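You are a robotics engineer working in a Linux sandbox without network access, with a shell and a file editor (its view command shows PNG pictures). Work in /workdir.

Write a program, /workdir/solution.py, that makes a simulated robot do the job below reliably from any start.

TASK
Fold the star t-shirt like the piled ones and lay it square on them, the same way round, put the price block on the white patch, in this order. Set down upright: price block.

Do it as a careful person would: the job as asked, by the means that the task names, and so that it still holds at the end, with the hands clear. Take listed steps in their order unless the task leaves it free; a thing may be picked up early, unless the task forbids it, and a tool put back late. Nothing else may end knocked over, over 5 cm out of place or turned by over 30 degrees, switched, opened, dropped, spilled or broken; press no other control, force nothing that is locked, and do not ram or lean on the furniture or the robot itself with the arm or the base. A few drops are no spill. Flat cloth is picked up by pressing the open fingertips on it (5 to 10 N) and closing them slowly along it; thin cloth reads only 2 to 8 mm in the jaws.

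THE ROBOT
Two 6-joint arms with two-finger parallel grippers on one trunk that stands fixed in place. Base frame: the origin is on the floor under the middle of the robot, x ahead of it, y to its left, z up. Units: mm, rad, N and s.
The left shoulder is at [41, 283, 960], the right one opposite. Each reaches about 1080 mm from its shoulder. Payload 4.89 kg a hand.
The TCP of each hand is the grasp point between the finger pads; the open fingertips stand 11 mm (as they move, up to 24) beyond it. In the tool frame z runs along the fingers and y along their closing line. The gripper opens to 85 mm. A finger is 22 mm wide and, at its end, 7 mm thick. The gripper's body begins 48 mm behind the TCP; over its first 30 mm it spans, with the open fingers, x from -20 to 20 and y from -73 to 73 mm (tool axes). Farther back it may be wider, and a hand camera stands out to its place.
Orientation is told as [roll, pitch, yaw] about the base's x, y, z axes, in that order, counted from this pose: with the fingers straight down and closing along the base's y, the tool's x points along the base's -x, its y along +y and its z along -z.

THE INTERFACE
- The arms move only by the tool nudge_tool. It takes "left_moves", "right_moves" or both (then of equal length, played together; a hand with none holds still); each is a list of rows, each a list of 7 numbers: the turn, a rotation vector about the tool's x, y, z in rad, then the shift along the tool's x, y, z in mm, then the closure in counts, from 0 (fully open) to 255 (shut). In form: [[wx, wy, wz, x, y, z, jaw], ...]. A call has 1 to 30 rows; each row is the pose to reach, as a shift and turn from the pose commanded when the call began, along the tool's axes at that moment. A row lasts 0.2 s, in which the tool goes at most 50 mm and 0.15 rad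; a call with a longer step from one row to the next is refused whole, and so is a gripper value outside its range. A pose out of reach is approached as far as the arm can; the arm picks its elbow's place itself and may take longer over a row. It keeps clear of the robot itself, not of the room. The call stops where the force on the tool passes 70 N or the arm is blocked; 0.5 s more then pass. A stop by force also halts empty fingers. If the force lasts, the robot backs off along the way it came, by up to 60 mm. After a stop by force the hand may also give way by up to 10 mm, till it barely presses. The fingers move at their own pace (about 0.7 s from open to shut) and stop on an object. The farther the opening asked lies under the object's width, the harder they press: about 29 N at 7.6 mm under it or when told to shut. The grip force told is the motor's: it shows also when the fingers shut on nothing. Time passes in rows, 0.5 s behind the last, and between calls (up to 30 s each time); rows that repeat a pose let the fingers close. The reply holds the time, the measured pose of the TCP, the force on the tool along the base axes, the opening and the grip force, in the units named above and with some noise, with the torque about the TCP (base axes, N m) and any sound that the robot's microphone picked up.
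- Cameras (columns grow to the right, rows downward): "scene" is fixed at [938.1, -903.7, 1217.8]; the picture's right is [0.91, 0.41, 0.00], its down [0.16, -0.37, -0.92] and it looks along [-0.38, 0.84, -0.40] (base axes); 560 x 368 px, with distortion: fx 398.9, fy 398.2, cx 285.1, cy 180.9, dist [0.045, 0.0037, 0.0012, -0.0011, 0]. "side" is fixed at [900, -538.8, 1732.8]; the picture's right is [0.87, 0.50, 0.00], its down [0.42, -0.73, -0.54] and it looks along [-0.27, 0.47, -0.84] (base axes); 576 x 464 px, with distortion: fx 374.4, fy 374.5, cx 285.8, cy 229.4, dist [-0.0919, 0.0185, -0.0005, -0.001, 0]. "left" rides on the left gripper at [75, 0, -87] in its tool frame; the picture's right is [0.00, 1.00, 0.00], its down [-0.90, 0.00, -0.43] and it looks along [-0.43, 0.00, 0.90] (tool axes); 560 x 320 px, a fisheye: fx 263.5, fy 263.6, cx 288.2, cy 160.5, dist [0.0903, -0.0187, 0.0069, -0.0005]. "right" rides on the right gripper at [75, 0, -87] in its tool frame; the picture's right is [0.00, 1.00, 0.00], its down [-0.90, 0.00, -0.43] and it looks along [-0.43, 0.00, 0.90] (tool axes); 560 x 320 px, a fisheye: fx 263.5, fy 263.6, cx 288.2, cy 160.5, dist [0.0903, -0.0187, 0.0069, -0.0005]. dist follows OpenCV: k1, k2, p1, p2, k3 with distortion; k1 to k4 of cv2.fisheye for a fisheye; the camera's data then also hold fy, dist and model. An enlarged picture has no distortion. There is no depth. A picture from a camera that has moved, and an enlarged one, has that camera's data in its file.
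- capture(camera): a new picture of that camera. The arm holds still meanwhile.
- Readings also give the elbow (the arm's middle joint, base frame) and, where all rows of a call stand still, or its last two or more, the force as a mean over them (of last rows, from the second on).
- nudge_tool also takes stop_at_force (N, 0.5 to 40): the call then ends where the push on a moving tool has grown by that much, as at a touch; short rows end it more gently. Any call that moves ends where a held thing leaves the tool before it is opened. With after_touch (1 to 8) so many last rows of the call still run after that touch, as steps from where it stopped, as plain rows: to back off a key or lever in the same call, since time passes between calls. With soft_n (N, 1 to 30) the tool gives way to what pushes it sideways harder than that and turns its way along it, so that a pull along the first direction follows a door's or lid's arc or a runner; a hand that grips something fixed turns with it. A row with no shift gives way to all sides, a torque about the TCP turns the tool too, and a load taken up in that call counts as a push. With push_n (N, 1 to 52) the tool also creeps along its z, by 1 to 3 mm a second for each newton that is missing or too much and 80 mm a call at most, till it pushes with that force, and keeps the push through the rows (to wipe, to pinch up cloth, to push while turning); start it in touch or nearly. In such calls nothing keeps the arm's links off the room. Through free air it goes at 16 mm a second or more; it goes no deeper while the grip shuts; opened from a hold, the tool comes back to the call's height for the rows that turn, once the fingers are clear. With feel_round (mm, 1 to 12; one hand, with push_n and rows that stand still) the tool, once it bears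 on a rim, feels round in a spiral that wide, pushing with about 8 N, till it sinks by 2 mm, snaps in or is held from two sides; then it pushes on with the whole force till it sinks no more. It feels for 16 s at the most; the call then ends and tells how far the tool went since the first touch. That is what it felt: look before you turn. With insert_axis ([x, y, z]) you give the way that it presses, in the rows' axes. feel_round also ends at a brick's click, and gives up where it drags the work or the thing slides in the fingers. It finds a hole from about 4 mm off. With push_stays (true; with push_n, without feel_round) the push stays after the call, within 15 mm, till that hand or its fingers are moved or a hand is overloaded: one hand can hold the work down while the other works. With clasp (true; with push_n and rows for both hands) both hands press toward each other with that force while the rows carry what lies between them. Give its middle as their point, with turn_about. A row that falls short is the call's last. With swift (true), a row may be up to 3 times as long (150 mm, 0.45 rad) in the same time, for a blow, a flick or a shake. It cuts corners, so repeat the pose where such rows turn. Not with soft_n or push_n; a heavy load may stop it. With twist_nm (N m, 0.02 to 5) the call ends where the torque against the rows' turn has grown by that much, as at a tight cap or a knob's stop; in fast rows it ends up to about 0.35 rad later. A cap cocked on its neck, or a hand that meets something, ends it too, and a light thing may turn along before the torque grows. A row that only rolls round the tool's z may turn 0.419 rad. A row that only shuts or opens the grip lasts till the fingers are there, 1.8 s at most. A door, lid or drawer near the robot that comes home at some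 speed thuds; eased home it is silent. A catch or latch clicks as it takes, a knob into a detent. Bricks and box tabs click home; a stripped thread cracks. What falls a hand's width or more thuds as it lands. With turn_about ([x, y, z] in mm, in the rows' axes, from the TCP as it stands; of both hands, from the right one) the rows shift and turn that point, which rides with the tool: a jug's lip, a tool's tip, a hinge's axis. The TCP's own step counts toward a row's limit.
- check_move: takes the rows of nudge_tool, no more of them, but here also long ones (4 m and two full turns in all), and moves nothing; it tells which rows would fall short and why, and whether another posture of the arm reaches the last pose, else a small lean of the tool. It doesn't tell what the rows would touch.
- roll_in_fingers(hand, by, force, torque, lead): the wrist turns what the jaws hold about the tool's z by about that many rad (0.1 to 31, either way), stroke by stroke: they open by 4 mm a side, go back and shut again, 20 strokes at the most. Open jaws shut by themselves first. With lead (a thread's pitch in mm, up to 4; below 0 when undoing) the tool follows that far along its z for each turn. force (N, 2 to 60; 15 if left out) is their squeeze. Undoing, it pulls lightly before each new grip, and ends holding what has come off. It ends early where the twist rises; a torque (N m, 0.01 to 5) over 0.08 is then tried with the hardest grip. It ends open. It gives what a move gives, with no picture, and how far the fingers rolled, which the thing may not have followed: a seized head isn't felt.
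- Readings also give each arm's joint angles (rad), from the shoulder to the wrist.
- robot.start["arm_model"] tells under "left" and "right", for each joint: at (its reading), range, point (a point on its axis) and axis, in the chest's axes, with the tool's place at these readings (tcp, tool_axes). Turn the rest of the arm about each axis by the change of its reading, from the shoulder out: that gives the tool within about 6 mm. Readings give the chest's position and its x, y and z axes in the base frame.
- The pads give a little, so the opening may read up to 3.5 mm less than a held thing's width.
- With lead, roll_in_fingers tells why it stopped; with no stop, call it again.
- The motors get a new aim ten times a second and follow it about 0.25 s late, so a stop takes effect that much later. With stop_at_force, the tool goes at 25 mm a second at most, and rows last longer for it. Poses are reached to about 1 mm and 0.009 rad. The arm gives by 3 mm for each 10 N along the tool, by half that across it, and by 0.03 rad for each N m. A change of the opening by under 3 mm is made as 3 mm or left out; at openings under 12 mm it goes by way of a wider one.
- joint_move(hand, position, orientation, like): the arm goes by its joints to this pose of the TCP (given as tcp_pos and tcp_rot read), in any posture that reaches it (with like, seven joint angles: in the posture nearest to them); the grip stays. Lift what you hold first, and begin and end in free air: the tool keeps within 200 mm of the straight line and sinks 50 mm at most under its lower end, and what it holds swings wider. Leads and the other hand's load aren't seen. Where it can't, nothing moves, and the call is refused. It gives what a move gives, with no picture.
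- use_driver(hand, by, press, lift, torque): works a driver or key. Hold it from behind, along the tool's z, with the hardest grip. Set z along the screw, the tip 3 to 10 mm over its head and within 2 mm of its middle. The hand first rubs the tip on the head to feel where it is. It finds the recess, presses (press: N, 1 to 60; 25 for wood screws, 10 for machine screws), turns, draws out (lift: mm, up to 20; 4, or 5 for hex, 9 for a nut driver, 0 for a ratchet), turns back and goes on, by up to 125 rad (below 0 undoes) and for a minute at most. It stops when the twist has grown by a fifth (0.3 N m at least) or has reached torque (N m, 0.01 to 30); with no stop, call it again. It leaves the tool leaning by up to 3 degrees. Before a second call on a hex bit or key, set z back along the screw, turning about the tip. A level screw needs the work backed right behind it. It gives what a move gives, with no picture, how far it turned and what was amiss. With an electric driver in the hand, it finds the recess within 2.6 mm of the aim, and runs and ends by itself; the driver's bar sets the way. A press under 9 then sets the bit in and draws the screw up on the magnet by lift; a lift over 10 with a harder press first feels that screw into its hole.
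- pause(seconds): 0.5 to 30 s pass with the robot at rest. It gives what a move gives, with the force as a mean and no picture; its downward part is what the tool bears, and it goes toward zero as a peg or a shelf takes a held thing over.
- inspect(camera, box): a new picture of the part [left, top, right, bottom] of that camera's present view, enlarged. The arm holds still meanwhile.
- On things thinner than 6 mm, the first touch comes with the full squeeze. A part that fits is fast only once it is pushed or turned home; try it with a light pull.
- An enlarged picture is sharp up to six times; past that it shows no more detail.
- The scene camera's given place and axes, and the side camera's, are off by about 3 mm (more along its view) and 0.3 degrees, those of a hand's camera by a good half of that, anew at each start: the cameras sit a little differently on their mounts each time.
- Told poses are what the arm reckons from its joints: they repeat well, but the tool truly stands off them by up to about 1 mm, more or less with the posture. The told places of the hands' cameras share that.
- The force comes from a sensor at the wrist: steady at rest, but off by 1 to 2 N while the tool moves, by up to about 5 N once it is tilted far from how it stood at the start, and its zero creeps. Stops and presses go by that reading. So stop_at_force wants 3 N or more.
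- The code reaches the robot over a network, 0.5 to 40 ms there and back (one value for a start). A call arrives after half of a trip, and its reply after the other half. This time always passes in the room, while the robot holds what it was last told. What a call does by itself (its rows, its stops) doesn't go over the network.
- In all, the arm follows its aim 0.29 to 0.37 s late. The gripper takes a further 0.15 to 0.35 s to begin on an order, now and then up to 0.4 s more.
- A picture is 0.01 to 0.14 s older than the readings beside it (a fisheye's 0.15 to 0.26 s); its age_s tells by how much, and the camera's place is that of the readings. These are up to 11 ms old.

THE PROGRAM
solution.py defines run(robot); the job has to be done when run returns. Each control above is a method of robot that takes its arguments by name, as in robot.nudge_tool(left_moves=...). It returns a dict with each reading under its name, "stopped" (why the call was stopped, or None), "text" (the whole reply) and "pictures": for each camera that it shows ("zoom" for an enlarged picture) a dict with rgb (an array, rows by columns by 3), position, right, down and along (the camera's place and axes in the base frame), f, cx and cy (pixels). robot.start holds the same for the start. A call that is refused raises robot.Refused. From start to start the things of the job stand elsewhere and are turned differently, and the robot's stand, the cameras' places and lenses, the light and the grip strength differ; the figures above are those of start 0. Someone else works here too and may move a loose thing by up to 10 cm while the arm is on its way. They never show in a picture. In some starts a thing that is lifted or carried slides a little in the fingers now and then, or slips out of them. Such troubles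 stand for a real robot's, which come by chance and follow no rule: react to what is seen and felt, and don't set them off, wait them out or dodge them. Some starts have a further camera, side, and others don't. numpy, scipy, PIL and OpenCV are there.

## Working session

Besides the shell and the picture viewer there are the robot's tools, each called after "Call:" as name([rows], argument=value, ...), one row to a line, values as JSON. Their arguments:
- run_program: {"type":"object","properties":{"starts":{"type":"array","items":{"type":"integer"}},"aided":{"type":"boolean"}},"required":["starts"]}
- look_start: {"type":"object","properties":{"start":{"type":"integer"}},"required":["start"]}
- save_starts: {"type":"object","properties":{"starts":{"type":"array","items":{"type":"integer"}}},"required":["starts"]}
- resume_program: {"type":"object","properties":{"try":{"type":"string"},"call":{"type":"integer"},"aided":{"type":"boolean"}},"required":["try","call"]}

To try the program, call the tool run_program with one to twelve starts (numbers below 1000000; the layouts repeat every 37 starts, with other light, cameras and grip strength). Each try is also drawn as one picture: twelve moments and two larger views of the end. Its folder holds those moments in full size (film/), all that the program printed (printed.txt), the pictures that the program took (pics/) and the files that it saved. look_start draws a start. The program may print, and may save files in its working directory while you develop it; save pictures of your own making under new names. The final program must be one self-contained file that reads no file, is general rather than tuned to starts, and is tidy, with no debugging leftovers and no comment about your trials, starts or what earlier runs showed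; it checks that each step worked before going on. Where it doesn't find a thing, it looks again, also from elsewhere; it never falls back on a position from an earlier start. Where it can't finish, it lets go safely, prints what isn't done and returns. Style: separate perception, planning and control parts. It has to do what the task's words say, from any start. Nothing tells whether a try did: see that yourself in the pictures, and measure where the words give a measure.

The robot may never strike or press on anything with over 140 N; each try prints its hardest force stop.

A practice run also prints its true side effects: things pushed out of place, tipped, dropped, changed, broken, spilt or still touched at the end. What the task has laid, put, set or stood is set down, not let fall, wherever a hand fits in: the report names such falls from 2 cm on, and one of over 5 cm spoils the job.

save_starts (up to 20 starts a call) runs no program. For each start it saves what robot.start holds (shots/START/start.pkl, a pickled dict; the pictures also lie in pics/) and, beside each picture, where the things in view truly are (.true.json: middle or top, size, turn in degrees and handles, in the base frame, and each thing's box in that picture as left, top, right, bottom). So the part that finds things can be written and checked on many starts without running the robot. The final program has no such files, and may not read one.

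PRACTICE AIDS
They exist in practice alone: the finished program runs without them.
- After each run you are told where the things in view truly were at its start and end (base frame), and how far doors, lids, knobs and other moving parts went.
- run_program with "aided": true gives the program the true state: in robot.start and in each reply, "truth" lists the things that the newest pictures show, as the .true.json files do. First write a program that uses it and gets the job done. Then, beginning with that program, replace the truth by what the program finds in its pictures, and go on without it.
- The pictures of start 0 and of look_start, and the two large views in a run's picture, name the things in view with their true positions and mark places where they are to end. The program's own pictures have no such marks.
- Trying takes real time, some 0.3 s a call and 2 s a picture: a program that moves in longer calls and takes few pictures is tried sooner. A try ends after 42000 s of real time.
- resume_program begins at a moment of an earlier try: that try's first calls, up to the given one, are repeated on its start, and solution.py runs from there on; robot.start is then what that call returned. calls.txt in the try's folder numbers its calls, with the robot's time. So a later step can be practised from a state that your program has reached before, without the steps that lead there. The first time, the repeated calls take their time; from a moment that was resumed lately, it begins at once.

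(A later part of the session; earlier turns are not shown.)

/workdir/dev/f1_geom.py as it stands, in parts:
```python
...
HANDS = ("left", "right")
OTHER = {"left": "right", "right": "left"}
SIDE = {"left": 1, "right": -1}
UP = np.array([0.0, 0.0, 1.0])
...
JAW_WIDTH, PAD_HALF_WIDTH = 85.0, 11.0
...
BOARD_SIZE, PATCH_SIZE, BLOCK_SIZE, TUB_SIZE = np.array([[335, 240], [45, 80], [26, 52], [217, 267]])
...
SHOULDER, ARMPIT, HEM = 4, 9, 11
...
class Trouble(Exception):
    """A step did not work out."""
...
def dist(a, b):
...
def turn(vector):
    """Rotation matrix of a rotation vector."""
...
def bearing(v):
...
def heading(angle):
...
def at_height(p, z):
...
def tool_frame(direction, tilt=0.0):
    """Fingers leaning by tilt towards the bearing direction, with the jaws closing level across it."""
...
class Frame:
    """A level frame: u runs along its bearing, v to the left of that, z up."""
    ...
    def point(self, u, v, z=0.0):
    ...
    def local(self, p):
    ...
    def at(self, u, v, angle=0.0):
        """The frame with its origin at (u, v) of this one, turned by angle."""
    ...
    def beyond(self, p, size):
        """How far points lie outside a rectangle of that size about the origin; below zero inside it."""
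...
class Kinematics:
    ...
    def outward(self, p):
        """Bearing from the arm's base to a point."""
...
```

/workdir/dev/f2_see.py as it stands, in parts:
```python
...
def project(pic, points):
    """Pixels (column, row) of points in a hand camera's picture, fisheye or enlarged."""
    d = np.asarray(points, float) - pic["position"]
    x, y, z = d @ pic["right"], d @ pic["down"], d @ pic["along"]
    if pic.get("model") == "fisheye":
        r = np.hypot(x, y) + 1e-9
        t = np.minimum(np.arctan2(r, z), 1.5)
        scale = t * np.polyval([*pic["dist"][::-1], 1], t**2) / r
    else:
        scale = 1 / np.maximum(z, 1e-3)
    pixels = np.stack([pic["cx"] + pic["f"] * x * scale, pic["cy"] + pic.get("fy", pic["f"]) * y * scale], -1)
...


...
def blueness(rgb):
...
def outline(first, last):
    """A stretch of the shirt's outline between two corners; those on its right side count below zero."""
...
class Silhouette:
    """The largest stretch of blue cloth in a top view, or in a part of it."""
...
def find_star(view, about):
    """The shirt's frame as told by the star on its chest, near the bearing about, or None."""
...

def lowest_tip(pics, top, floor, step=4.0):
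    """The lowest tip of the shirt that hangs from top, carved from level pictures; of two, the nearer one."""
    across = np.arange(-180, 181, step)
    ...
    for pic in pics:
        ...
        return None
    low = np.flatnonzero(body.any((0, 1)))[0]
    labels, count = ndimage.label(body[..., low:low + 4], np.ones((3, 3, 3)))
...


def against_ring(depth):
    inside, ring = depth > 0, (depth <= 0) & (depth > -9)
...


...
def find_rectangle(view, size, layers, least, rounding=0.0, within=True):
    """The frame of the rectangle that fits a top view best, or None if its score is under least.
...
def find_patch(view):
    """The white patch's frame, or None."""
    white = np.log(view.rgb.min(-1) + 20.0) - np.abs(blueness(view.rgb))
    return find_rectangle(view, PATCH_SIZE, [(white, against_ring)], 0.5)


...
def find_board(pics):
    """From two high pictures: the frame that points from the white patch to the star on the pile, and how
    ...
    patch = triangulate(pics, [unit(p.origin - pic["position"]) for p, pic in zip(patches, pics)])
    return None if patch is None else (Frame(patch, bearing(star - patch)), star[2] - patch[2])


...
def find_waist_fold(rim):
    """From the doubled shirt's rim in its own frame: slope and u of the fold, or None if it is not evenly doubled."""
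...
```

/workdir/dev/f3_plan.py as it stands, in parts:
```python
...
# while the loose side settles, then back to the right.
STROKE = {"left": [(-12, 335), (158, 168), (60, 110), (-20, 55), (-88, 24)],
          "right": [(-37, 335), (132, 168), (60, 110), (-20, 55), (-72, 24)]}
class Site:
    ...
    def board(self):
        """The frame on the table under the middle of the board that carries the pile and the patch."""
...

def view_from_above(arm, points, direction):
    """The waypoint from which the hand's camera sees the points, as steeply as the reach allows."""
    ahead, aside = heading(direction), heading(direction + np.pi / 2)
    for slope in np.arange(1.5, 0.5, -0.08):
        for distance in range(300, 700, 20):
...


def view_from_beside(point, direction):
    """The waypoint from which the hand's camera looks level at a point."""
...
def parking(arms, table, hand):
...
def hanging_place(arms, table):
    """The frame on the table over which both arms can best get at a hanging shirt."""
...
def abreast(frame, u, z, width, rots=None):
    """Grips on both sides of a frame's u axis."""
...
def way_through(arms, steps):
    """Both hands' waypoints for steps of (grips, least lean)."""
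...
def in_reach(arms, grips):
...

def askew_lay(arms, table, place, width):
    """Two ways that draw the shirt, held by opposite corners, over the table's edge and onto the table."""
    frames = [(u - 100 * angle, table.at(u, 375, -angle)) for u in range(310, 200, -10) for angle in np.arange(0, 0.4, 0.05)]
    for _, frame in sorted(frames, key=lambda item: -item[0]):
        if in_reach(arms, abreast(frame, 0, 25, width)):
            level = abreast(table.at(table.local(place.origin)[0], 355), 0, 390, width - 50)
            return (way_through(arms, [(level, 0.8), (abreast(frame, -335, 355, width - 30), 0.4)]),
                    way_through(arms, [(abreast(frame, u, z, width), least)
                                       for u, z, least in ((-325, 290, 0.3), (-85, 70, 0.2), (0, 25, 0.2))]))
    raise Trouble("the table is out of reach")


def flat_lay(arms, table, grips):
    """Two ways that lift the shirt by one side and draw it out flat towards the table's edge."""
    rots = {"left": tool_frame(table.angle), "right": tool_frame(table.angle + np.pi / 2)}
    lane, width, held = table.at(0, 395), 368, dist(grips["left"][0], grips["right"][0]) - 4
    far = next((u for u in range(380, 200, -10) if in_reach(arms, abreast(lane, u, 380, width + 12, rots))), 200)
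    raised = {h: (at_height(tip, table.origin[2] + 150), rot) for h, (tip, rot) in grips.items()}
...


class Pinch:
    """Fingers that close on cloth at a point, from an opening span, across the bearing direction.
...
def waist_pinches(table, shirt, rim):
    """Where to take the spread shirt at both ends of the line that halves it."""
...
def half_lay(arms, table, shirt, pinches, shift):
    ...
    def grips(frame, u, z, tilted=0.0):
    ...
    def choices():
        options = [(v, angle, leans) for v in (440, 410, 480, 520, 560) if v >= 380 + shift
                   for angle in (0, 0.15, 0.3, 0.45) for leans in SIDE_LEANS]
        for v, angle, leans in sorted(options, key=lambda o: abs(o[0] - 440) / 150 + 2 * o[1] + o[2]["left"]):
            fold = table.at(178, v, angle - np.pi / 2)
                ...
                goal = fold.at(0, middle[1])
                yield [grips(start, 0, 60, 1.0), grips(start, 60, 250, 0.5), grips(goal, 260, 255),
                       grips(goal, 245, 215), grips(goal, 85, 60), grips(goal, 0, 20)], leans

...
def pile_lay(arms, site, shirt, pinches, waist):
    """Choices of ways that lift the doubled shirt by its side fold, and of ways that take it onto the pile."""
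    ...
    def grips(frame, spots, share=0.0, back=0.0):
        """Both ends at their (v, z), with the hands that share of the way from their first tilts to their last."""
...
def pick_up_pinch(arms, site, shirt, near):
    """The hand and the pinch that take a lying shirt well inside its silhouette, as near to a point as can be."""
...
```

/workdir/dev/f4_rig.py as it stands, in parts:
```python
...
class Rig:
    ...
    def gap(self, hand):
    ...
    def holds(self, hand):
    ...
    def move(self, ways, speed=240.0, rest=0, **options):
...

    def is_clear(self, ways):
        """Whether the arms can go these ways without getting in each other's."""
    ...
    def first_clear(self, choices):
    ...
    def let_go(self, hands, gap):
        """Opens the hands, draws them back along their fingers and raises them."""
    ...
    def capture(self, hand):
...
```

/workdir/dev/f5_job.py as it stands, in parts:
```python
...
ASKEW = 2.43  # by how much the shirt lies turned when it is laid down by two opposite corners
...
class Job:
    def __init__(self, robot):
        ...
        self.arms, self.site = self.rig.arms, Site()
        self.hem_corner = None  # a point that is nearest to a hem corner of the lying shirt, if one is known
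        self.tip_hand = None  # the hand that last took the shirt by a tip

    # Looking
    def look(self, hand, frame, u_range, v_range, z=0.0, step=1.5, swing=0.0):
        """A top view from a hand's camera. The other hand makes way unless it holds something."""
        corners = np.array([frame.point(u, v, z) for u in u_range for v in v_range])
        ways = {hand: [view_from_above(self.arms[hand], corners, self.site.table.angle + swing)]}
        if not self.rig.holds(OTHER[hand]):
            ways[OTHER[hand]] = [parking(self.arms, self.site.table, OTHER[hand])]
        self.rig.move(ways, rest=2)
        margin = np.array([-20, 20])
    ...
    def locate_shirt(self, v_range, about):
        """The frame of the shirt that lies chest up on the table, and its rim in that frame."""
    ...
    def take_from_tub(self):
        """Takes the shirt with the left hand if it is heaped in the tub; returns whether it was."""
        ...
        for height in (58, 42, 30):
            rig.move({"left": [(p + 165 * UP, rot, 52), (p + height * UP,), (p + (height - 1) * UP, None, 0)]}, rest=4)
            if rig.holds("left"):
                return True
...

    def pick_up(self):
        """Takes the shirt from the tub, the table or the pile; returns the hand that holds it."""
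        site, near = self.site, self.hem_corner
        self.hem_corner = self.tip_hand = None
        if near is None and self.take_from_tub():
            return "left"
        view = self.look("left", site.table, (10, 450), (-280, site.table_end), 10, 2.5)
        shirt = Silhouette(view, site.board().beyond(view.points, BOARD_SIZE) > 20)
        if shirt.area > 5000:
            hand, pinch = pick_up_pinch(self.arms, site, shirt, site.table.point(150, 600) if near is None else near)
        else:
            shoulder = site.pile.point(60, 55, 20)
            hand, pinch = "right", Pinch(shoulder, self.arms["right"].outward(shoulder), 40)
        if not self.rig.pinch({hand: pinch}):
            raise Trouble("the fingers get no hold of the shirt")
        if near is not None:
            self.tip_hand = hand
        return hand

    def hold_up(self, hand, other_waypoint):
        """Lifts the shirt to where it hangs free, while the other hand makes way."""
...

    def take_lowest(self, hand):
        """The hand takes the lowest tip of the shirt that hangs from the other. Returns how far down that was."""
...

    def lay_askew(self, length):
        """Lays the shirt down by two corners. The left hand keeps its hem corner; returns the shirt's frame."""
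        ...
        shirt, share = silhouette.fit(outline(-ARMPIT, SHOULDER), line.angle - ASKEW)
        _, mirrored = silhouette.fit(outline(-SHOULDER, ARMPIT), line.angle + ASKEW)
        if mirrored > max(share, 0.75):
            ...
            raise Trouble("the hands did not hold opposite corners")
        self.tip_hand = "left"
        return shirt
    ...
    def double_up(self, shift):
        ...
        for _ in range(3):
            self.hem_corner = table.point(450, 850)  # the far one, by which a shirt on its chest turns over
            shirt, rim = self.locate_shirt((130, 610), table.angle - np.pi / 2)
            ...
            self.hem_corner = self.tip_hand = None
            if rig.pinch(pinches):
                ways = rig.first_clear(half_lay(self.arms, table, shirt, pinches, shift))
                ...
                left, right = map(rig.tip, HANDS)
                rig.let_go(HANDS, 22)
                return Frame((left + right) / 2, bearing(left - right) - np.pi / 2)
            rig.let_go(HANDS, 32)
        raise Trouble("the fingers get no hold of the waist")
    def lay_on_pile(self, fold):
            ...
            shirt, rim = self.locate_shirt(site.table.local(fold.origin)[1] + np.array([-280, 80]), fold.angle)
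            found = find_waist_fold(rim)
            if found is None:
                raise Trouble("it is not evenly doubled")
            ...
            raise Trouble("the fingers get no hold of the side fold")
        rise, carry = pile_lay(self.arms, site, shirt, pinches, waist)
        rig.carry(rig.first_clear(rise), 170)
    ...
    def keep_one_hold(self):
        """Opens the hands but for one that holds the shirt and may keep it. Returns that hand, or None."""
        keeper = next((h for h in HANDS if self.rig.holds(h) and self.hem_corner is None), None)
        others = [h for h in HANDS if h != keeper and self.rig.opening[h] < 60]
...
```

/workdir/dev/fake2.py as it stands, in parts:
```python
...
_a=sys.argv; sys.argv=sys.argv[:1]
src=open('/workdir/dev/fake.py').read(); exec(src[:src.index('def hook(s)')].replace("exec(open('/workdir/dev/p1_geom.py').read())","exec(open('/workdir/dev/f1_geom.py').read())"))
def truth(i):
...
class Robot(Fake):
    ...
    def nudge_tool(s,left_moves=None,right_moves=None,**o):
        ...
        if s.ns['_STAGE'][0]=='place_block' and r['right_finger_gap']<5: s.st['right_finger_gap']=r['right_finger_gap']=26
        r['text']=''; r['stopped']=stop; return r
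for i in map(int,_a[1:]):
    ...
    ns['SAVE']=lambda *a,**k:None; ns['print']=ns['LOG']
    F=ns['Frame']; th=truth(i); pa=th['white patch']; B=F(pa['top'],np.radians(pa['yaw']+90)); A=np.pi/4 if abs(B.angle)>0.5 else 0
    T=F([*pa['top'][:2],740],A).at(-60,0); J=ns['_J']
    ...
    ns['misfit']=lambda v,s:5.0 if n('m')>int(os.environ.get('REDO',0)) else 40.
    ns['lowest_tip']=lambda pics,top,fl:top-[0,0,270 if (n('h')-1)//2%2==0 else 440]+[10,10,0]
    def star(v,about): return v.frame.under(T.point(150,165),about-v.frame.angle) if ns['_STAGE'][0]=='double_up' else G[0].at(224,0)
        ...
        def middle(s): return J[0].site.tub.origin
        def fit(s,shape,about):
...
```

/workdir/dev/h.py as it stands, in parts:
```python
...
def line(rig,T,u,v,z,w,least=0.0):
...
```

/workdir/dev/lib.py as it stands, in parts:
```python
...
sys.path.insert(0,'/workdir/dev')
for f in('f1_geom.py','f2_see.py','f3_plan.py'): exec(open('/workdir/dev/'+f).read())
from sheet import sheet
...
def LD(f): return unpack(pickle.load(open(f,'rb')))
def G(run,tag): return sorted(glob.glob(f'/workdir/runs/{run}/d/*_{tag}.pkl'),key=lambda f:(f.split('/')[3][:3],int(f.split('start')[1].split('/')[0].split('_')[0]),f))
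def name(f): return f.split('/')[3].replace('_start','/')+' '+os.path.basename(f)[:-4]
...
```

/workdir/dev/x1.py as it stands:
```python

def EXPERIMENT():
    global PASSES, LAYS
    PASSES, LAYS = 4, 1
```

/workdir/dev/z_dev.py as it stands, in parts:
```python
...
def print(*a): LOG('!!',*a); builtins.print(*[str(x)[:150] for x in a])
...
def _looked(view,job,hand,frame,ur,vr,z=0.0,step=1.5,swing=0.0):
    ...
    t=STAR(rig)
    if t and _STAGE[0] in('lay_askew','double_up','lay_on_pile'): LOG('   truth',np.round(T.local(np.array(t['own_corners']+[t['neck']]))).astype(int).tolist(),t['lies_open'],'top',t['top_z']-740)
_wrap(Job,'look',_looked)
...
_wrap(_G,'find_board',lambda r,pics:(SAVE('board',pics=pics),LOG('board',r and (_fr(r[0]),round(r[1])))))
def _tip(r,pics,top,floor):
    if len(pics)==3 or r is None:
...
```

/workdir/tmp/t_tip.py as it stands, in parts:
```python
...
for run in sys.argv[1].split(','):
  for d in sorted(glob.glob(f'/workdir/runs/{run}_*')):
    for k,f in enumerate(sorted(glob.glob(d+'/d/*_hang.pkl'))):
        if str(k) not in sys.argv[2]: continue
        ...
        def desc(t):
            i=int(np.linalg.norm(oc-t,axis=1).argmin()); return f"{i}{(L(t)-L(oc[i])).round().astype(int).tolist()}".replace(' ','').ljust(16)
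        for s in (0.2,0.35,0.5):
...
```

```bash
cd /workdir/dev; mkdir -p old2; cp f*.py z_dev.py old2/; python3 - <<'EOF'
import re
def sub(f,a,b,n=1):
    s=open(f).read(); assert s.count(a)>=1,(f,a); open(f,'w').write(s.replace(a,b) if n==0 else s.replace(a,b,n))
# perception
s=open('f2_see.py').read()
a=s.index('    low = np.flatnonzero(body.any((0, 1)))[0]'); b=s.index('def against_ring')
s=s[:a]+'''    points = grid[body]
    score = points[:, 2] + slant * points @ heading(bearing(top - pics[-1]["position"]))
    near = np.linalg.norm(points - points[score.argmin()], axis=1) < 50
    tip = np.average(points[near], 0, np.exp((score.min() - score[near]) / 2))
    return at_height(tip, points[np.linalg.norm(points - tip, axis=1) < 14, 2].min())


'''+s[b:]
s=s.replace('''def lowest_tip(pics, top, floor, step=4.0):
    """The lowest tip of the shirt that hangs from top, carved from level pictures; of two, the nearer one."""''','''def lowest_tip(pics, top, floor, slant, step=4.0):
    """The lowest tip of the shirt that hangs from top, carved from level pictures, or None.

    A tip counts as lower by slant for each mm that it is nearer to the last camera."""''')
s=s.replace('''    white = np.log(view.rgb.min(-1) + 20.0) - np.abs(blueness(view.rgb))
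    return find_rectangle(view, PATCH_SIZE, [(white, against_ring)], 0.5)''','''    white = np.log(view.rgb.min(-1) + 20.0) - np.abs(blueness(view.rgb))
    white[~view.seen] = np.median(white)
    return find_rectangle(view, PATCH_SIZE, [(white, against_ring)], 0.5)''')
s=s.replace('''    return None if patch is None else (Frame(patch, bearing(star - patch)), star[2] - patch[2])''','''    if patch is None or not 10 < star[2] - patch[2] < 70 or not 80 < dist(star, patch) < 170:
        return None
    return Frame(patch, bearing(star - patch)), star[2] - patch[2]''')
open('f2_see.py','w').write(s)
sub('z_dev.py','def _tip(r,pics,top,floor):','def _tip(r,pics,top,floor,slant):')
sub('fake2.py',"lambda pics,top,fl:","lambda pics,top,fl,sl:")
EOF
cd ..; cat > tmp/t_tip2.py <<'EOF'
import sys; sys.path.insert(0,'/workdir/dev')
from lib import *
for run in sys.argv[1].split(','):
  for d in sorted(glob.glob(f'/workdir/runs/{run}_*')):
    out=[]
    for k,f in enumerate(sorted(glob.glob(d+'/d/*_hang.pkl'))[:2]):
        x=LD(f)
        if not x['truth'] or x['tip'] is None: continue
        oc=np.array(x['truth']['own_corners']); F=Frame(x['top'],bearing(x['top']-x['pics'][-1]['position']))
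        L=lambda p:np.r_[F.local(p),p[2]-x['top'][2]]
        def desc(t):
            i=int(np.linalg.norm(oc-t,axis=1).argmin()); return f"{i}{(L(t)-L(oc[i])).round().astype(int).tolist()}".replace(' ','').ljust(15)
        out+=[desc(x['tip']),desc(lowest_tip(x['pics'],x['top'],810.,(0,0.2)[k])),'|']
    print(d[-4:],*out)
for f in G('0[12]*','board'):
    r=find_board(LD(f)['pics']); i=int(f.split('start')[1].split('/')[0])
    e=r and dist(r[0].origin,truth(i)['white patch']['top'])
    if not r or e>12: print(name(f),e)
EOF
python3 tmp/t_tip2.py 021,022; grep -h -A1 "^TIP 3" runs/02[12]_*/log.txt | grep -o "gap [0-9.]*" | tr '\n' ' '
```

```text
3367 3[-21,-9,-7]    3[-34,-15,-5]   | 1[13,0,4]       1[-10,-2,6]     |
3369 3[-29,-26,-5]   3[-38,-29,-3]   | 1[-3,19,10]     1[-9,7,12]      |
3370 3[-26,-30,-7]   3[-45,-42,-4]   | 2[17,7,-5]      2[-17,4,-6]     |
3371 3[-16,-3,-5]    3[-18,-4,-3]    | 1[6,0,6]        1[-8,1,4]       |
3372 3[-21,-5,-6]    3[-25,-7,-4]    | 1[12,0,12]      1[-10,2,10]     |
3373 3[-18,-9,-6]    3[-17,-5,-8]    | 1[11,3,1]       1[-2,2,3]       |
3374 3[-15,-2,-6]    3[-17,-2,-8]    | 1[9,-12,3]      1[-1,-11,5]     |
3376 3[-26,-15,-3]   3[-34,-17,-4]   | 1[11,-1,7]      1[6,-2,6]       |
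3377 3[-24,-6,-4]    3[-25,-5,-5]    | 1[21,2,2]       1[-4,3,1]       |
3378 3[-25,-2,-9]    3[-24,-2,-7]    | 1[17,-1,-1]     1[-1,-3,1]      |
3380 3[-10,-6,-6]    3[-17,-11,-4]   | 1[5,-1,2]       1[-3,-1,4]      |
3382 3[-14,0,-4]     3[-16,1,-6]     | 1[12,-2,2]      1[0,-1,4]       |
3404 3[-36,-31,-6]   3[-47,-35,-7]   | 2[32,-20,-8]    1[12,-4,9]      |
3405 3[-18,-1,-7]    3[-19,0,-8]     | 2[-6,-11,-11]   1[-4,2,3]       |
3407 3[-22,-4,-6]    3[-21,-3,-7]    | 1[9,-3,4]       1[-9,-5,3]      |
3408 3[-11,-1,-6]    3[-13,-1,-7]    | 1[4,-6,6]       1[-6,-8,5]      |
3413 3[-21,-12,-4]   3[-29,-14,-5]   | 1[13,1,5]       1[-2,0,4]       |
3418 3[-3,-5,-6]     3[-6,-5,-7]     | 1[14,-5,3]      1[4,-3,2]       |
3421 3[-21,-9,-7]    3[-20,-8,-7]    | 1[24,-1,2]      1[-4,-2,2]      |
3423 3[-17,-2,-10]   3[-16,-2,-8]    | 2[-10,-10,-12]  1[-4,-2,0]      |
3425 3[-9,1,-9]      3[-10,1,-10]    | 2[-20,7,-3]     1[1,-6,3]       |
3432
3433 3[-17,-6,-8]    3[-18,-5,-8]    | 2[21,-12,-8]    1[18,-2,18]     |
3440 3[-19,0,-7]     3[-27,-3,-7]    | 1[7,5,3]        1[-4,3,3]       |
021/3369 001_board 12.63968628916306
021/3373 001_board 12.29270218500422
gap 2.5 gap 3.7 gap 1.5 gap 3.5 gap 3.5 gap 1.6 gap 2.9 gap 9.2 gap 2.9 gap 2.3 gap 2.4 gap 4.8 gap 2.4 gap 80.4 gap 80.4 gap 2.4 gap 2.4 gap 20.1 gap 2.2 gap 2.7 gap 1.9 gap 2.2 gap 3.0 gap 2.4 gap 2.5 gap 2.9 gap 2.5 gap 1.6 gap 3.9 gap 2.4 gap 2.4 gap 2.7 gap 2.4 gap 4.0 gap 2.4 gap 2.3 gap 2.5 gap 2.5 gap 2.0 gap 4.0 gap 2.4 gap 2.4 gap 2.4 gap 2.4 gap 4.0 gap 2.9 gap 2.4 Traceback (most recent call last):
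  File "/workdir/tmp/t_tip2.py", line 16, in <module>
    r=find_board(LD(f)['pics']); i=int(f.split('start')[1].split('/')[0])
                 ~~~~~^^^^^^^^
KeyError: 'pics'
```

```bash
cd /workdir/dev; python3 - <<'EOF'
def sub(f,a,b):
    s=open(f).read(); assert s.count(a)==1,(f,a,s.count(a)); open(f,'w').write(s.replace(a,b))
def between(f,a,b,new):
    s=open(f).read(); i=s.index(a); j=s.index(b,i); open(f,'w').write(s[:i]+new+s[j:])
J='f5_job.py'
sub(J,'''        self.hem_corner = None  # a point that is nearest to a hem corner of the lying shirt, if one is known
        self.tip_hand = None  # the hand that last took the shirt by a tip
''','''        self.shoulder = None  # where the lying shirt is best taken up anew: about its left shoulder, if that is known
        self.tip_hand = None  # the hand that last took the shirt by a tip
''')
between(J,'    def pick_up(self):','    def hold_up(','''    def pick_up(self):
        """Takes the shirt from the tub, the table or the pile; returns the hand that holds it."""
        site, near = self.site, self.shoulder
        self.shoulder = self.tip_hand = None
        if near is None and self.take_from_tub():
            return "left"
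        view = self.look("left", site.table, (10, 450), (-280, site.table_end), 10, 2.5)
        shirt = Silhouette(view, site.board().beyond(view.points, BOARD_SIZE) > 20)
        if shirt.area > 5000:
            hand, pinch = pick_up_pinch(self.arms, site, shirt, shirt.middle() if near is None else near)
        else:
            shoulder = site.pile.point(60, 55, 20)
            hand, pinch = "right", Pinch(shoulder, self.arms["right"].outward(shoulder), 40)
        if not self.rig.pinch({hand: pinch}):
            self.shoulder = near
            raise Trouble("the fingers get no hold of the shirt")
        return hand

''')
between(J,'    def take_lowest(self, hand):','    def lay_askew(','''    def sight_lowest(self, hand, depth, slant):
        """The lowest tip of the shirt that hangs from the other hand, sought about that far down; or None."""
        rig, top = self.rig, self.rig.tip(OTHER[hand])
        tip, pics = top - depth * UP, []
        for swing, rest in (-0.55, 9), (0.45, 2), (0.0, 2):
            direction = self.arms[hand].outward(top) + SIDE[hand] * swing
            rig.move({hand: [view_from_beside(at_height(top, tip[2]), direction)]}, rest=rest)
            pics.append(rig.capture(hand))
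            if len(pics) > 1 and (tip := lowest_tip(pics, top, self.site.table.origin[2] + 70, slant)) is None:
                break
        return tip

    def take_lowest(self, hand):
        """The hand takes the lowest tip of the shirt that hangs from the other. Returns how far down that was.

        Below a sleeve, a hem corner and the other sleeve hang side by side: the hand takes the nearer one alone."""
        rig, top, choosy = self.rig, self.rig.tip(OTHER[hand]), hand == "left"
        slant, opening, bite = (0.2, 54, 13) if choosy else (-0.03, 80, 15)
        rot = tool_frame(self.arms[hand].outward(top), 1.3)
        ahead = rot[:, 2]
        for depth, thickest in (360, 3.3), (400, 3.3), (280, 4.0), (440, 9.0):
            if not rig.holds(OTHER[hand]):
                raise Trouble("the shirt slipped out of a hand")
            tip = self.sight_lowest(hand, depth, slant)
            if tip is None:
                continue
            p = tip + bite * UP - 3 * ahead
            rig.move({hand: [(p - 110 * ahead - 45 * UP, rot, opening), (p + 5 * ahead - 28 * UP,), (p + 5 * ahead,), (p,)]})
            rig.shut(hand)
            if rig.holds(hand) and (rig.gap(hand) < thickest or not choosy):
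                self.tip_hand = hand
                return dist(top, tip)
            rig.move({hand: [(p - 3 * ahead, None, 70), (p - 3 * ahead,), (p - 120 * ahead - 20 * UP,)]})
        raise Trouble("the fingers get no hold of the lowest tip")

    def take_corners(self, first):
        """Passes the shirt on by its lowest tips till both hands hold one. Returns how far apart those are."""
        rig, table, second, by_tip = self.rig, self.site.table, OTHER[first], first == self.tip_hand
        self.hold_up(first, parking(self.arms, table, second))
        length = self.take_lowest(second)
        if by_tip:
            return length
        place = hanging_place(self.arms, table)
        rig.carry(way_through(self.arms, [(abreast(place, 0, 420, 0.8 * min(length, 400)), 0.9)]), 240)
        p = rig.aim[first][0]
        rig.move({first: [(p + UP, None, JAW_WIDTH)]}, rest=2)
        self.hold_up(second, (p - 220 * heading(self.arms[first].outward(place.origin)) + 40 * SIDE[first] * table.v,))
        return self.take_lowest(first)

''')
between(J,'        _, mirrored = silhouette.fit','        self.tip_hand = "left"','''        mirrored, mirrored_share = silhouette.fit(outline(-SHOULDER, ARMPIT), line.angle + ASKEW)
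        if mirrored_share > max(share, 0.75):
            self.shoulder = mirrored.point(-45, -100)
            raise Trouble("the hem corner was in the right hand")
        if share < 0.75:
            self.shoulder = line.point(0, 80 if find_star(silhouette.view, 0) else -80)
            raise Trouble("the hands did not hold opposite corners")
''')
between(J,'            self.hem_corner = table.point(450, 850)','            if rig.pinch(pinches):','''            self.shoulder, self.tip_hand = table.point(50, 220), None  # of a shirt that lies on its chest
            shirt, rim = self.locate_shirt((130, 610), table.angle - np.pi / 2)
            self.shoulder = shirt.point(-45, 100)
            pinches = waist_pinches(table, shirt, rim)
''')
sub(J,'''                rig.let_go(HANDS, 22)
''','''                rig.let_go(HANDS, 22)
                self.shoulder = None
''')
sub(J,'''            found = find_waist_fold(rim)
''','''            found, self.shoulder = find_waist_fold(rim), shirt.point(-45, 100)
''')
sub(J,'''        rise, carry = pile_lay(''','''        self.shoulder = None
        rise, carry = pile_lay(''')
sub(J,'if self.rig.holds(h) and self.hem_corner is None), None)','if self.rig.holds(h) and self.shoulder is None), None)')
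sub(J,'''        self.hem_corner = None
        hand, table''','''        self.shoulder = None
        hand, table''')
sub(J,'''(p + (height - 1) * UP, None, 0)]}, rest=4)
''','''(p + height * UP,)]})
            rig.shut("left")
''') if 0 else None
sub('f4_rig.py','''    def is_clear(self''','''    def shut(self, hand):
        """Shuts the fingers and waits till they are there."""
        self.move({hand: [(None, None, 0)]}, rest=1)
        if self.gap(hand) > 3:
            self.move({hand: [(None, None, 0)]})

    def is_clear(self''')
P='f3_plan.py'
sub(P,'"left": [(-12, 335), (158, 168), (60, 110), (-20, 55), (-88, 24)]','"left": [(0, 335), (170, 168), (68, 110), (-12, 55), (-80, 24)]')
sub(P,'''grips(goal, 260, 255),
                       grips(goal, 245, 215), grips(goal, 85, 60)''','''grips(goal, 280, 255),
                       grips(goal, 265, 215), grips(goal, 95, 60)''')
sub(P,'for angle in (0, 0.15, 0.3, 0.45) for leans','for angle in (0, -0.15, 0.15, 0.3, 0.45) for leans')
sub(P,'abs(o[0] - 440) / 150 + 2 * o[1] +','abs(o[0] - 440) / 150 + 2 * abs(o[1]) +')
EOF
grep -n hem_corner f*.py; ./build.sh f1_geom.py f2_see.py f3_plan.py f4_rig.py f5_job.py z_dev.py x1.py; cd ..; python3 dev/fake2.py 0 1 18 28 17 23 34 2>&1 | cut -c1-330
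```

```text
built
0 t 220.5 cpu 4 bad 1 [(177.1, 'near', 6)] ["{'left': 0.0, 'right': 0.0}", 'fold [186.0, 440.0] 0.0', "{'left': 0.3, 'right': 0.2}", "{'left': 0.45, 'right': 0.3}"] [] 
1 t 239.5 cpu 7 bad 0 [] ["{'left': 0.4, 'right': 0.2}", 'fold [186.0, 520.0] 0.0', 'push 100 0.2', "{'left': 0.37, 'right': 0.4}", "{'left': 0.7, 'right': 0.38}", 'push -100 0.19'] [] 
18 t 138.2 cpu 2 bad 0 [] [] ['The shirt is taken up anew: the cloth is out of reach.', 'Not done: folding the shirt, as it did not come out right.', 'Not done: placing the price block, which comes after the shirt.'] 
28 t 223.9 cpu 4 bad 2 [(113.2, 'near', -120), (115.7, 'near', -111)] ["{'left': 0.3, 'right': 0.39}", 'fold [186.0, 440.0] 0.0', "{'left': 0.3, 'right': 0.35}", "{'left': 0.3, 'right': 0.3}"] [] 
17 t 221.5 cpu 4 bad 1 [(113.9, 'near', 2)] ["{'left': 0.0, 'right': 0.05}", 'fold [186.0, 440.0] 0.0', "{'left': 0.3, 'right': 0.25}", "{'left': 0.3, 'right': 0.3}"] [] 
23 t 223.1 cpu 3 bad 0 [] ["{'left': 0.0, 'right': 0.0}", 'fold [186.0, 440.0] 0.0', "{'left': 0.3, 'right': 0.05}", "{'left': 0.3, 'right': 0.3}"] [] 
34 t 239.1 cpu 6 bad 0 [] ["{'left': 0.43, 'right': 0.2}", 'fold [186.0, 440.0] 0.0', 'push 40 0.2', "{'left': 0.37, 'right': 0.5}", "{'left': 0.82, 'right': 0.42}", 'push -40 0.22'] [] 
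```

```bash
cd /workdir; grep -v "^   t=" tmp/fake/x_start18/log.txt | tail -22 | cut -c1-170; echo; grep -B3 -A3 -E "t=11[0-6]" tmp/fake/x_start28/log.txt | cut -c1-190 | head -24
```

```text
== survey
height 739.0
seek the table's edge ([701, 198, 740], 0.0)
seek the table's end ([901, 763, 740], -90.0)
seek the pile [([930, -107, 788], 0.0), [220, 184], ([1047, -107, 788], 0.0)]
seek the tub ([857, 565, 740], -19.0)
== make_room
seek the tub ([891, 691, 740], 0.0)
== pick_up
== take_corners
== lay_askew
seek the shirt 
== lay_flat
The shirt is taken up anew: the cloth is out of reach.
Not done: folding the shirt, as it did not come out right.
Not done: placing the price block, which comes after the shirt.
== put_down
== shift_board
== return_tub
seek the tub ([891, 691, 740], 0.0)
seek the tub ([857, 565, 740], -19.0)
== withdraw

   t=104.1 r=1 n=1 l:[734, 257, 1104] F[0.0, 0.0, 0.0] gap 4.0  
== lay_askew
   t=107.6 r=1 n=15 l:[413, 538, 1117] F[0.0, 0.0, 0.0] gap 4.0 r:[418, 273, 1117] F[0, 0, 0] gap 4.0  
   t=110.9 r=1 n=14 l:[752, 555, 789] F[0.0, 0.0, 0.0] gap 4.0 r:[752, 261, 788] F[0, 0, 0] gap 4.0  
   t=113.2 r=1 n=9 r:[746, 254, 917] F[0, 0, 0] gap 45.0  
   t=115.7 r=2 n=10 r:[426, 396, 1012] F[0, 0, 0] gap 85.0  
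seek the shirt 
== lay_flat
   check short -127
```

```bash
cd /workdir/dev; python3 - <<'EOF'
def sub(f,a,b):
    s=open(f).read(); assert s.count(a)==1,(f,a,s.count(a)); open(f,'w').write(s.replace(a,b))
sub('fake2.py',"        r['text']=''","""        if s.ns['_STAGE'][0]=='take_corners' and r['left_finger_gap']<5: s.st['left_finger_gap']=r['left_finger_gap']=2.5
        r['text']=''""")
J='f5_job.py'
sub(J,'''            if rig.pinch(pinches):
                ways =''','''            if rig.pinch(pinches):
                self.shoulder = None
                ways =''')
sub(J,'''                rig.let_go(HANDS, 22)
                self.shoulder = None
''','''                rig.let_go(HANDS, 22)
''')
EOF
./build.sh f1_geom.py f2_see.py f3_plan.py f4_rig.py f5_job.py z_dev.py x1.py; cd ..; python3 dev/fake2.py 0 18 28 17 2>&1 | cut -c1-330;  grep -B3 -A3 -E "check" tmp/fake/x_start28/log.txt | cut -c1-190 | head -24
```

```text
built
0 t 184.1 cpu 3 bad 1 [(140.7, 'near', 6)] ["{'left': 0.0, 'right': 0.0}", 'fold [186.0, 440.0] 0.0', "{'left': 0.3, 'right': 0.2}", "{'left': 0.45, 'right': 0.3}"] [] 
18 t 181.5 cpu 10 bad 1 [(93.9, 'near', 1)] ["{'left': 0.62, 'right': 0.65}", 'fold [186.0, 439.0] -0.15', "{'left': 0.35, 'right': 0.6}", "{'left': 0.45, 'right': 0.47}"] [] 
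28 t 187.5 cpu 4 bad 2 [(76.6, 'near', -95), (79.3, 'near', -92)] ["{'left': 0.3, 'right': 0.39}", 'fold [186.0, 440.0] 0.0', "{'left': 0.3, 'right': 0.35}", "{'left': 0.3, 'right': 0.3}"] [] 
17 t 184.7 cpu 3 bad 0 [] ["{'left': 0.0, 'right': 0.05}", 'fold [186.0, 440.0] 0.0', "{'left': 0.3, 'right': 0.25}", "{'left': 0.3, 'right': 0.3}"] [] 
   t=79.3 r=1 n=11 r:[426, 396, 1012] F[0, 0, 0] gap 85.0  
seek the shirt 
== lay_flat
   check short -101
   check short -101
   check short -100
   check short -99
   check short -97
   t=81.0 r=1 n=6 r:[519, 418, 832] F[0, 0, 0] gap 29.999999999999996  
   t=82.1 r=1 n=3 r:[519, 418, 762] F[0, 0, 0] gap 29.999999999999996  
   t=84.4 r=1 n=9 r:[517, 416, 764] F[0, 0, 5] gap 4.0  
--
   t=104.2 r=2 n=9 l:[738, 417, 767] F[0.0, 0.0, 0.0] gap 4.0 r:[467, 417, 768] F[0, 0, 5] gap 4.0  
   t=105.7 r=2 n=5 l:[738, 417, 791] F[0.0, 0.0, 0.0] gap 4.0 r:[467, 417, 792] F[0, 0, 0] gap 4.0  
pinch True {'left': 0.0, 'right': 0.25}
   check short 4
   check short 4
   check short 4
tilts {'left': 0.3, 'right': 0.39}
   t=109.6 r=2 n=17 l:[769, 203, 1018] F[0.0, 0.0, 0.0] gap 4.0 r:[498, 191, 1019] F[0, 0, 0] gap 4.0  
   t=112.7 r=2 n=13 l:[769, 483, 783] F[0.0, 0.0, 0.0] gap 4.0 r:[496, 467, 782] F[0, 0, 0] gap 4.0  
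```

```bash
cd /workdir/dev; python3 - <<'EOF'
def between(f,a,b,new):
    s=open(f).read(); i=s.index(a); j=s.index(b,i); open(f,'w').write(s[:i]+new+s[j:])
between('f3_plan.py','def askew_lay(','def flat_lay(','''def askew_lay(arms, table, place, width):
    """Two ways that draw the shirt, held by opposite corners, over the table's edge and onto the table.

    A left arm that would end over the shirt leans to its side, so that the right one gets at the shoulder."""
    aside = np.clip((560 - table.local(arms["left"].base)[1]) / 250, 0, 0.7)
    frames = [(u - 100 * angle, table.at(u, 375, -angle)) for u in range(310, 200, -10) for angle in np.arange(0, 0.4, 0.05)]
    for _, frame in sorted(frames, key=lambda item: -item[0]):
        rots = {"left": turn(-aside * frame.u) @ tool_frame(frame.angle), "right": tool_frame(frame.angle)}
        if in_reach(arms, abreast(frame, 0, 25, width, rots)):
            level = abreast(table.at(table.local(place.origin)[0], 355), 0, 390, width - 50)
            return (way_through(arms, [(level, 0.8), (abreast(frame, -335, 355, width - 30), 0.4)]),
                    way_through(arms, [(abreast(frame, -325, 290, width), 0.3), (abreast(frame, -85, 70, width, rots), 0.2),
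                                       (abreast(frame, 0, 25, width, rots), 0.2)]))
    raise Trouble("the table is out of reach")


''')
EOF
./build.sh f1_geom.py f2_see.py f3_plan.py f4_rig.py f5_job.py z_dev.py x1.py; cd ..; python3 dev/fake2.py 18 28 17 19 35 2>&1 | cut -c1-330
```

```text
built
18 t 181.5 cpu 9 bad 1 [(93.9, 'near', 1)] ["{'left': 0.62, 'right': 0.65}", 'fold [186.0, 439.0] -0.15', "{'left': 0.35, 'right': 0.6}", "{'left': 0.45, 'right': 0.47}"] [] 
28 t 187.9 cpu 4 bad 2 [(76.6, 'near', -40), (79.3, 'near', -42)] ["{'left': 0.3, 'right': 0.39}", 'fold [186.0, 440.0] 0.0', "{'left': 0.3, 'right': 0.35}", "{'left': 0.3, 'right': 0.3}"] [] 
17 t 184.7 cpu 3 bad 0 [] ["{'left': 0.0, 'right': 0.05}", 'fold [186.0, 440.0] 0.0', "{'left': 0.3, 'right': 0.25}", "{'left': 0.3, 'right': 0.3}"] [] 
19 t 184.5 cpu 4 bad 3 [(103.3, 'near', 13), (106.8, 'near', 14), (109.9, 'near', 14)] ["{'left': 0.05, 'right': 0.2}", 'fold [186.0, 440.0] 0.0', "{'left': 0.3, 'right': 0.5}", "{'left': 0.4, 'right': 0.31}"] [] 
35 t 184.3 cpu 3 bad 1 [(109.5, 'near', 5)] ["{'left': 0.0, 'right': 0.1}", 'fold [186.0, 440.0] 0.0', "{'left': 0.3, 'right': 0.35}", "{'left': 0.3, 'right': 0.3}"] [] 
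```

```bash
cd /workdir/dev; python3 - <<'EOF'
def sub(f,a,b):
    s=open(f).read(); assert s.count(a)==1,(f,a,s.count(a)); open(f,'w').write(s.replace(a,b))
def between(f,a,b,new):
    s=open(f).read(); i=s.index(a); j=s.index(b,i); open(f,'w').write(s[:i]+new+s[j:])
sub('f3_plan.py','def view_from_above(arm, points, direction):','def view_from_above(arm, points, direction, steepest=1.5):')
sub('f3_plan.py','np.arange(1.5, 0.5, -0.08)','np.arange(steepest, 0.5, -0.08)')
between('f5_job.py','        ways = {hand: [view_from_above','        self.rig.move(ways, rest=2)','''        arm, direction, other = self.arms[hand], self.site.table.angle + swing, OTHER[hand]
        if self.rig.holds(other):
            ways = self.rig.first_clear({hand: [view_from_above(arm, corners, direction - SIDE[hand] * 0.4 * k, 1.5 - 0.15 * k)]}
                                        for k in range(4))
        else:
            ways = {hand: [view_from_above(arm, corners, direction)], other: [parking(self.arms, self.site.table, other)]}
''')
EOF
./build.sh f1_geom.py f2_see.py f3_plan.py f4_rig.py f5_job.py z_dev.py x1.py; cd ..; python3 dev/fake2.py 18 28 0 2>&1 | cut -c1-330; python3 -c "
print([3441+l for l in (0,1,3,14,17,18,19,21,28,29,33,26)], 3441%37)"
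```

```text
built
18 t 181.5 cpu 9 bad 1 [(93.9, 'near', 1)] ["{'right': 0.48}", "{'left': 0.62, 'right': 0.65}", 'fold [186.0, 439.0] -0.15', "{'left': 0.35, 'right': 0.6}", "{'left': 0.45, 'right': 0.47}"] [] 
28 t 189.1 cpu 3 bad 0 [] ["{'right': 0.33}", "{'left': 0.3, 'right': 0.39}", 'fold [186.0, 440.0] 0.0', "{'left': 0.3, 'right': 0.35}", "{'left': 0.3, 'right': 0.3}"] [] 
0 t 184.1 cpu 3 bad 1 [(140.7, 'near', 6)] ["{'right': 0.2}", "{'left': 0.0, 'right': 0.0}", 'fold [186.0, 440.0] 0.0', "{'left': 0.3, 'right': 0.2}", "{'left': 0.45, 'right': 0.3}"] [] 
[3441, 3442, 3444, 3455, 3458, 3459, 3460, 3462, 3469, 3470, 3474, 3467] 0
```

```bash
cd /workdir/dev; cat > x1.py <<'EOF'

def EXPERIMENT():
    global PASSES, LAYS, MISFIT_LIMIT
    PASSES, LAYS, MISFIT_LIMIT = 3, 2, 17
EOF
./build.sh f1_geom.py f2_see.py f3_plan.py f4_rig.py f5_job.py z_dev.py x1.py; ls ../runs | tail -3; grep -c "def sight_lowest" ../solution.py
```

```text
built
022_start3432
022_start3433
022_start3440
1
```

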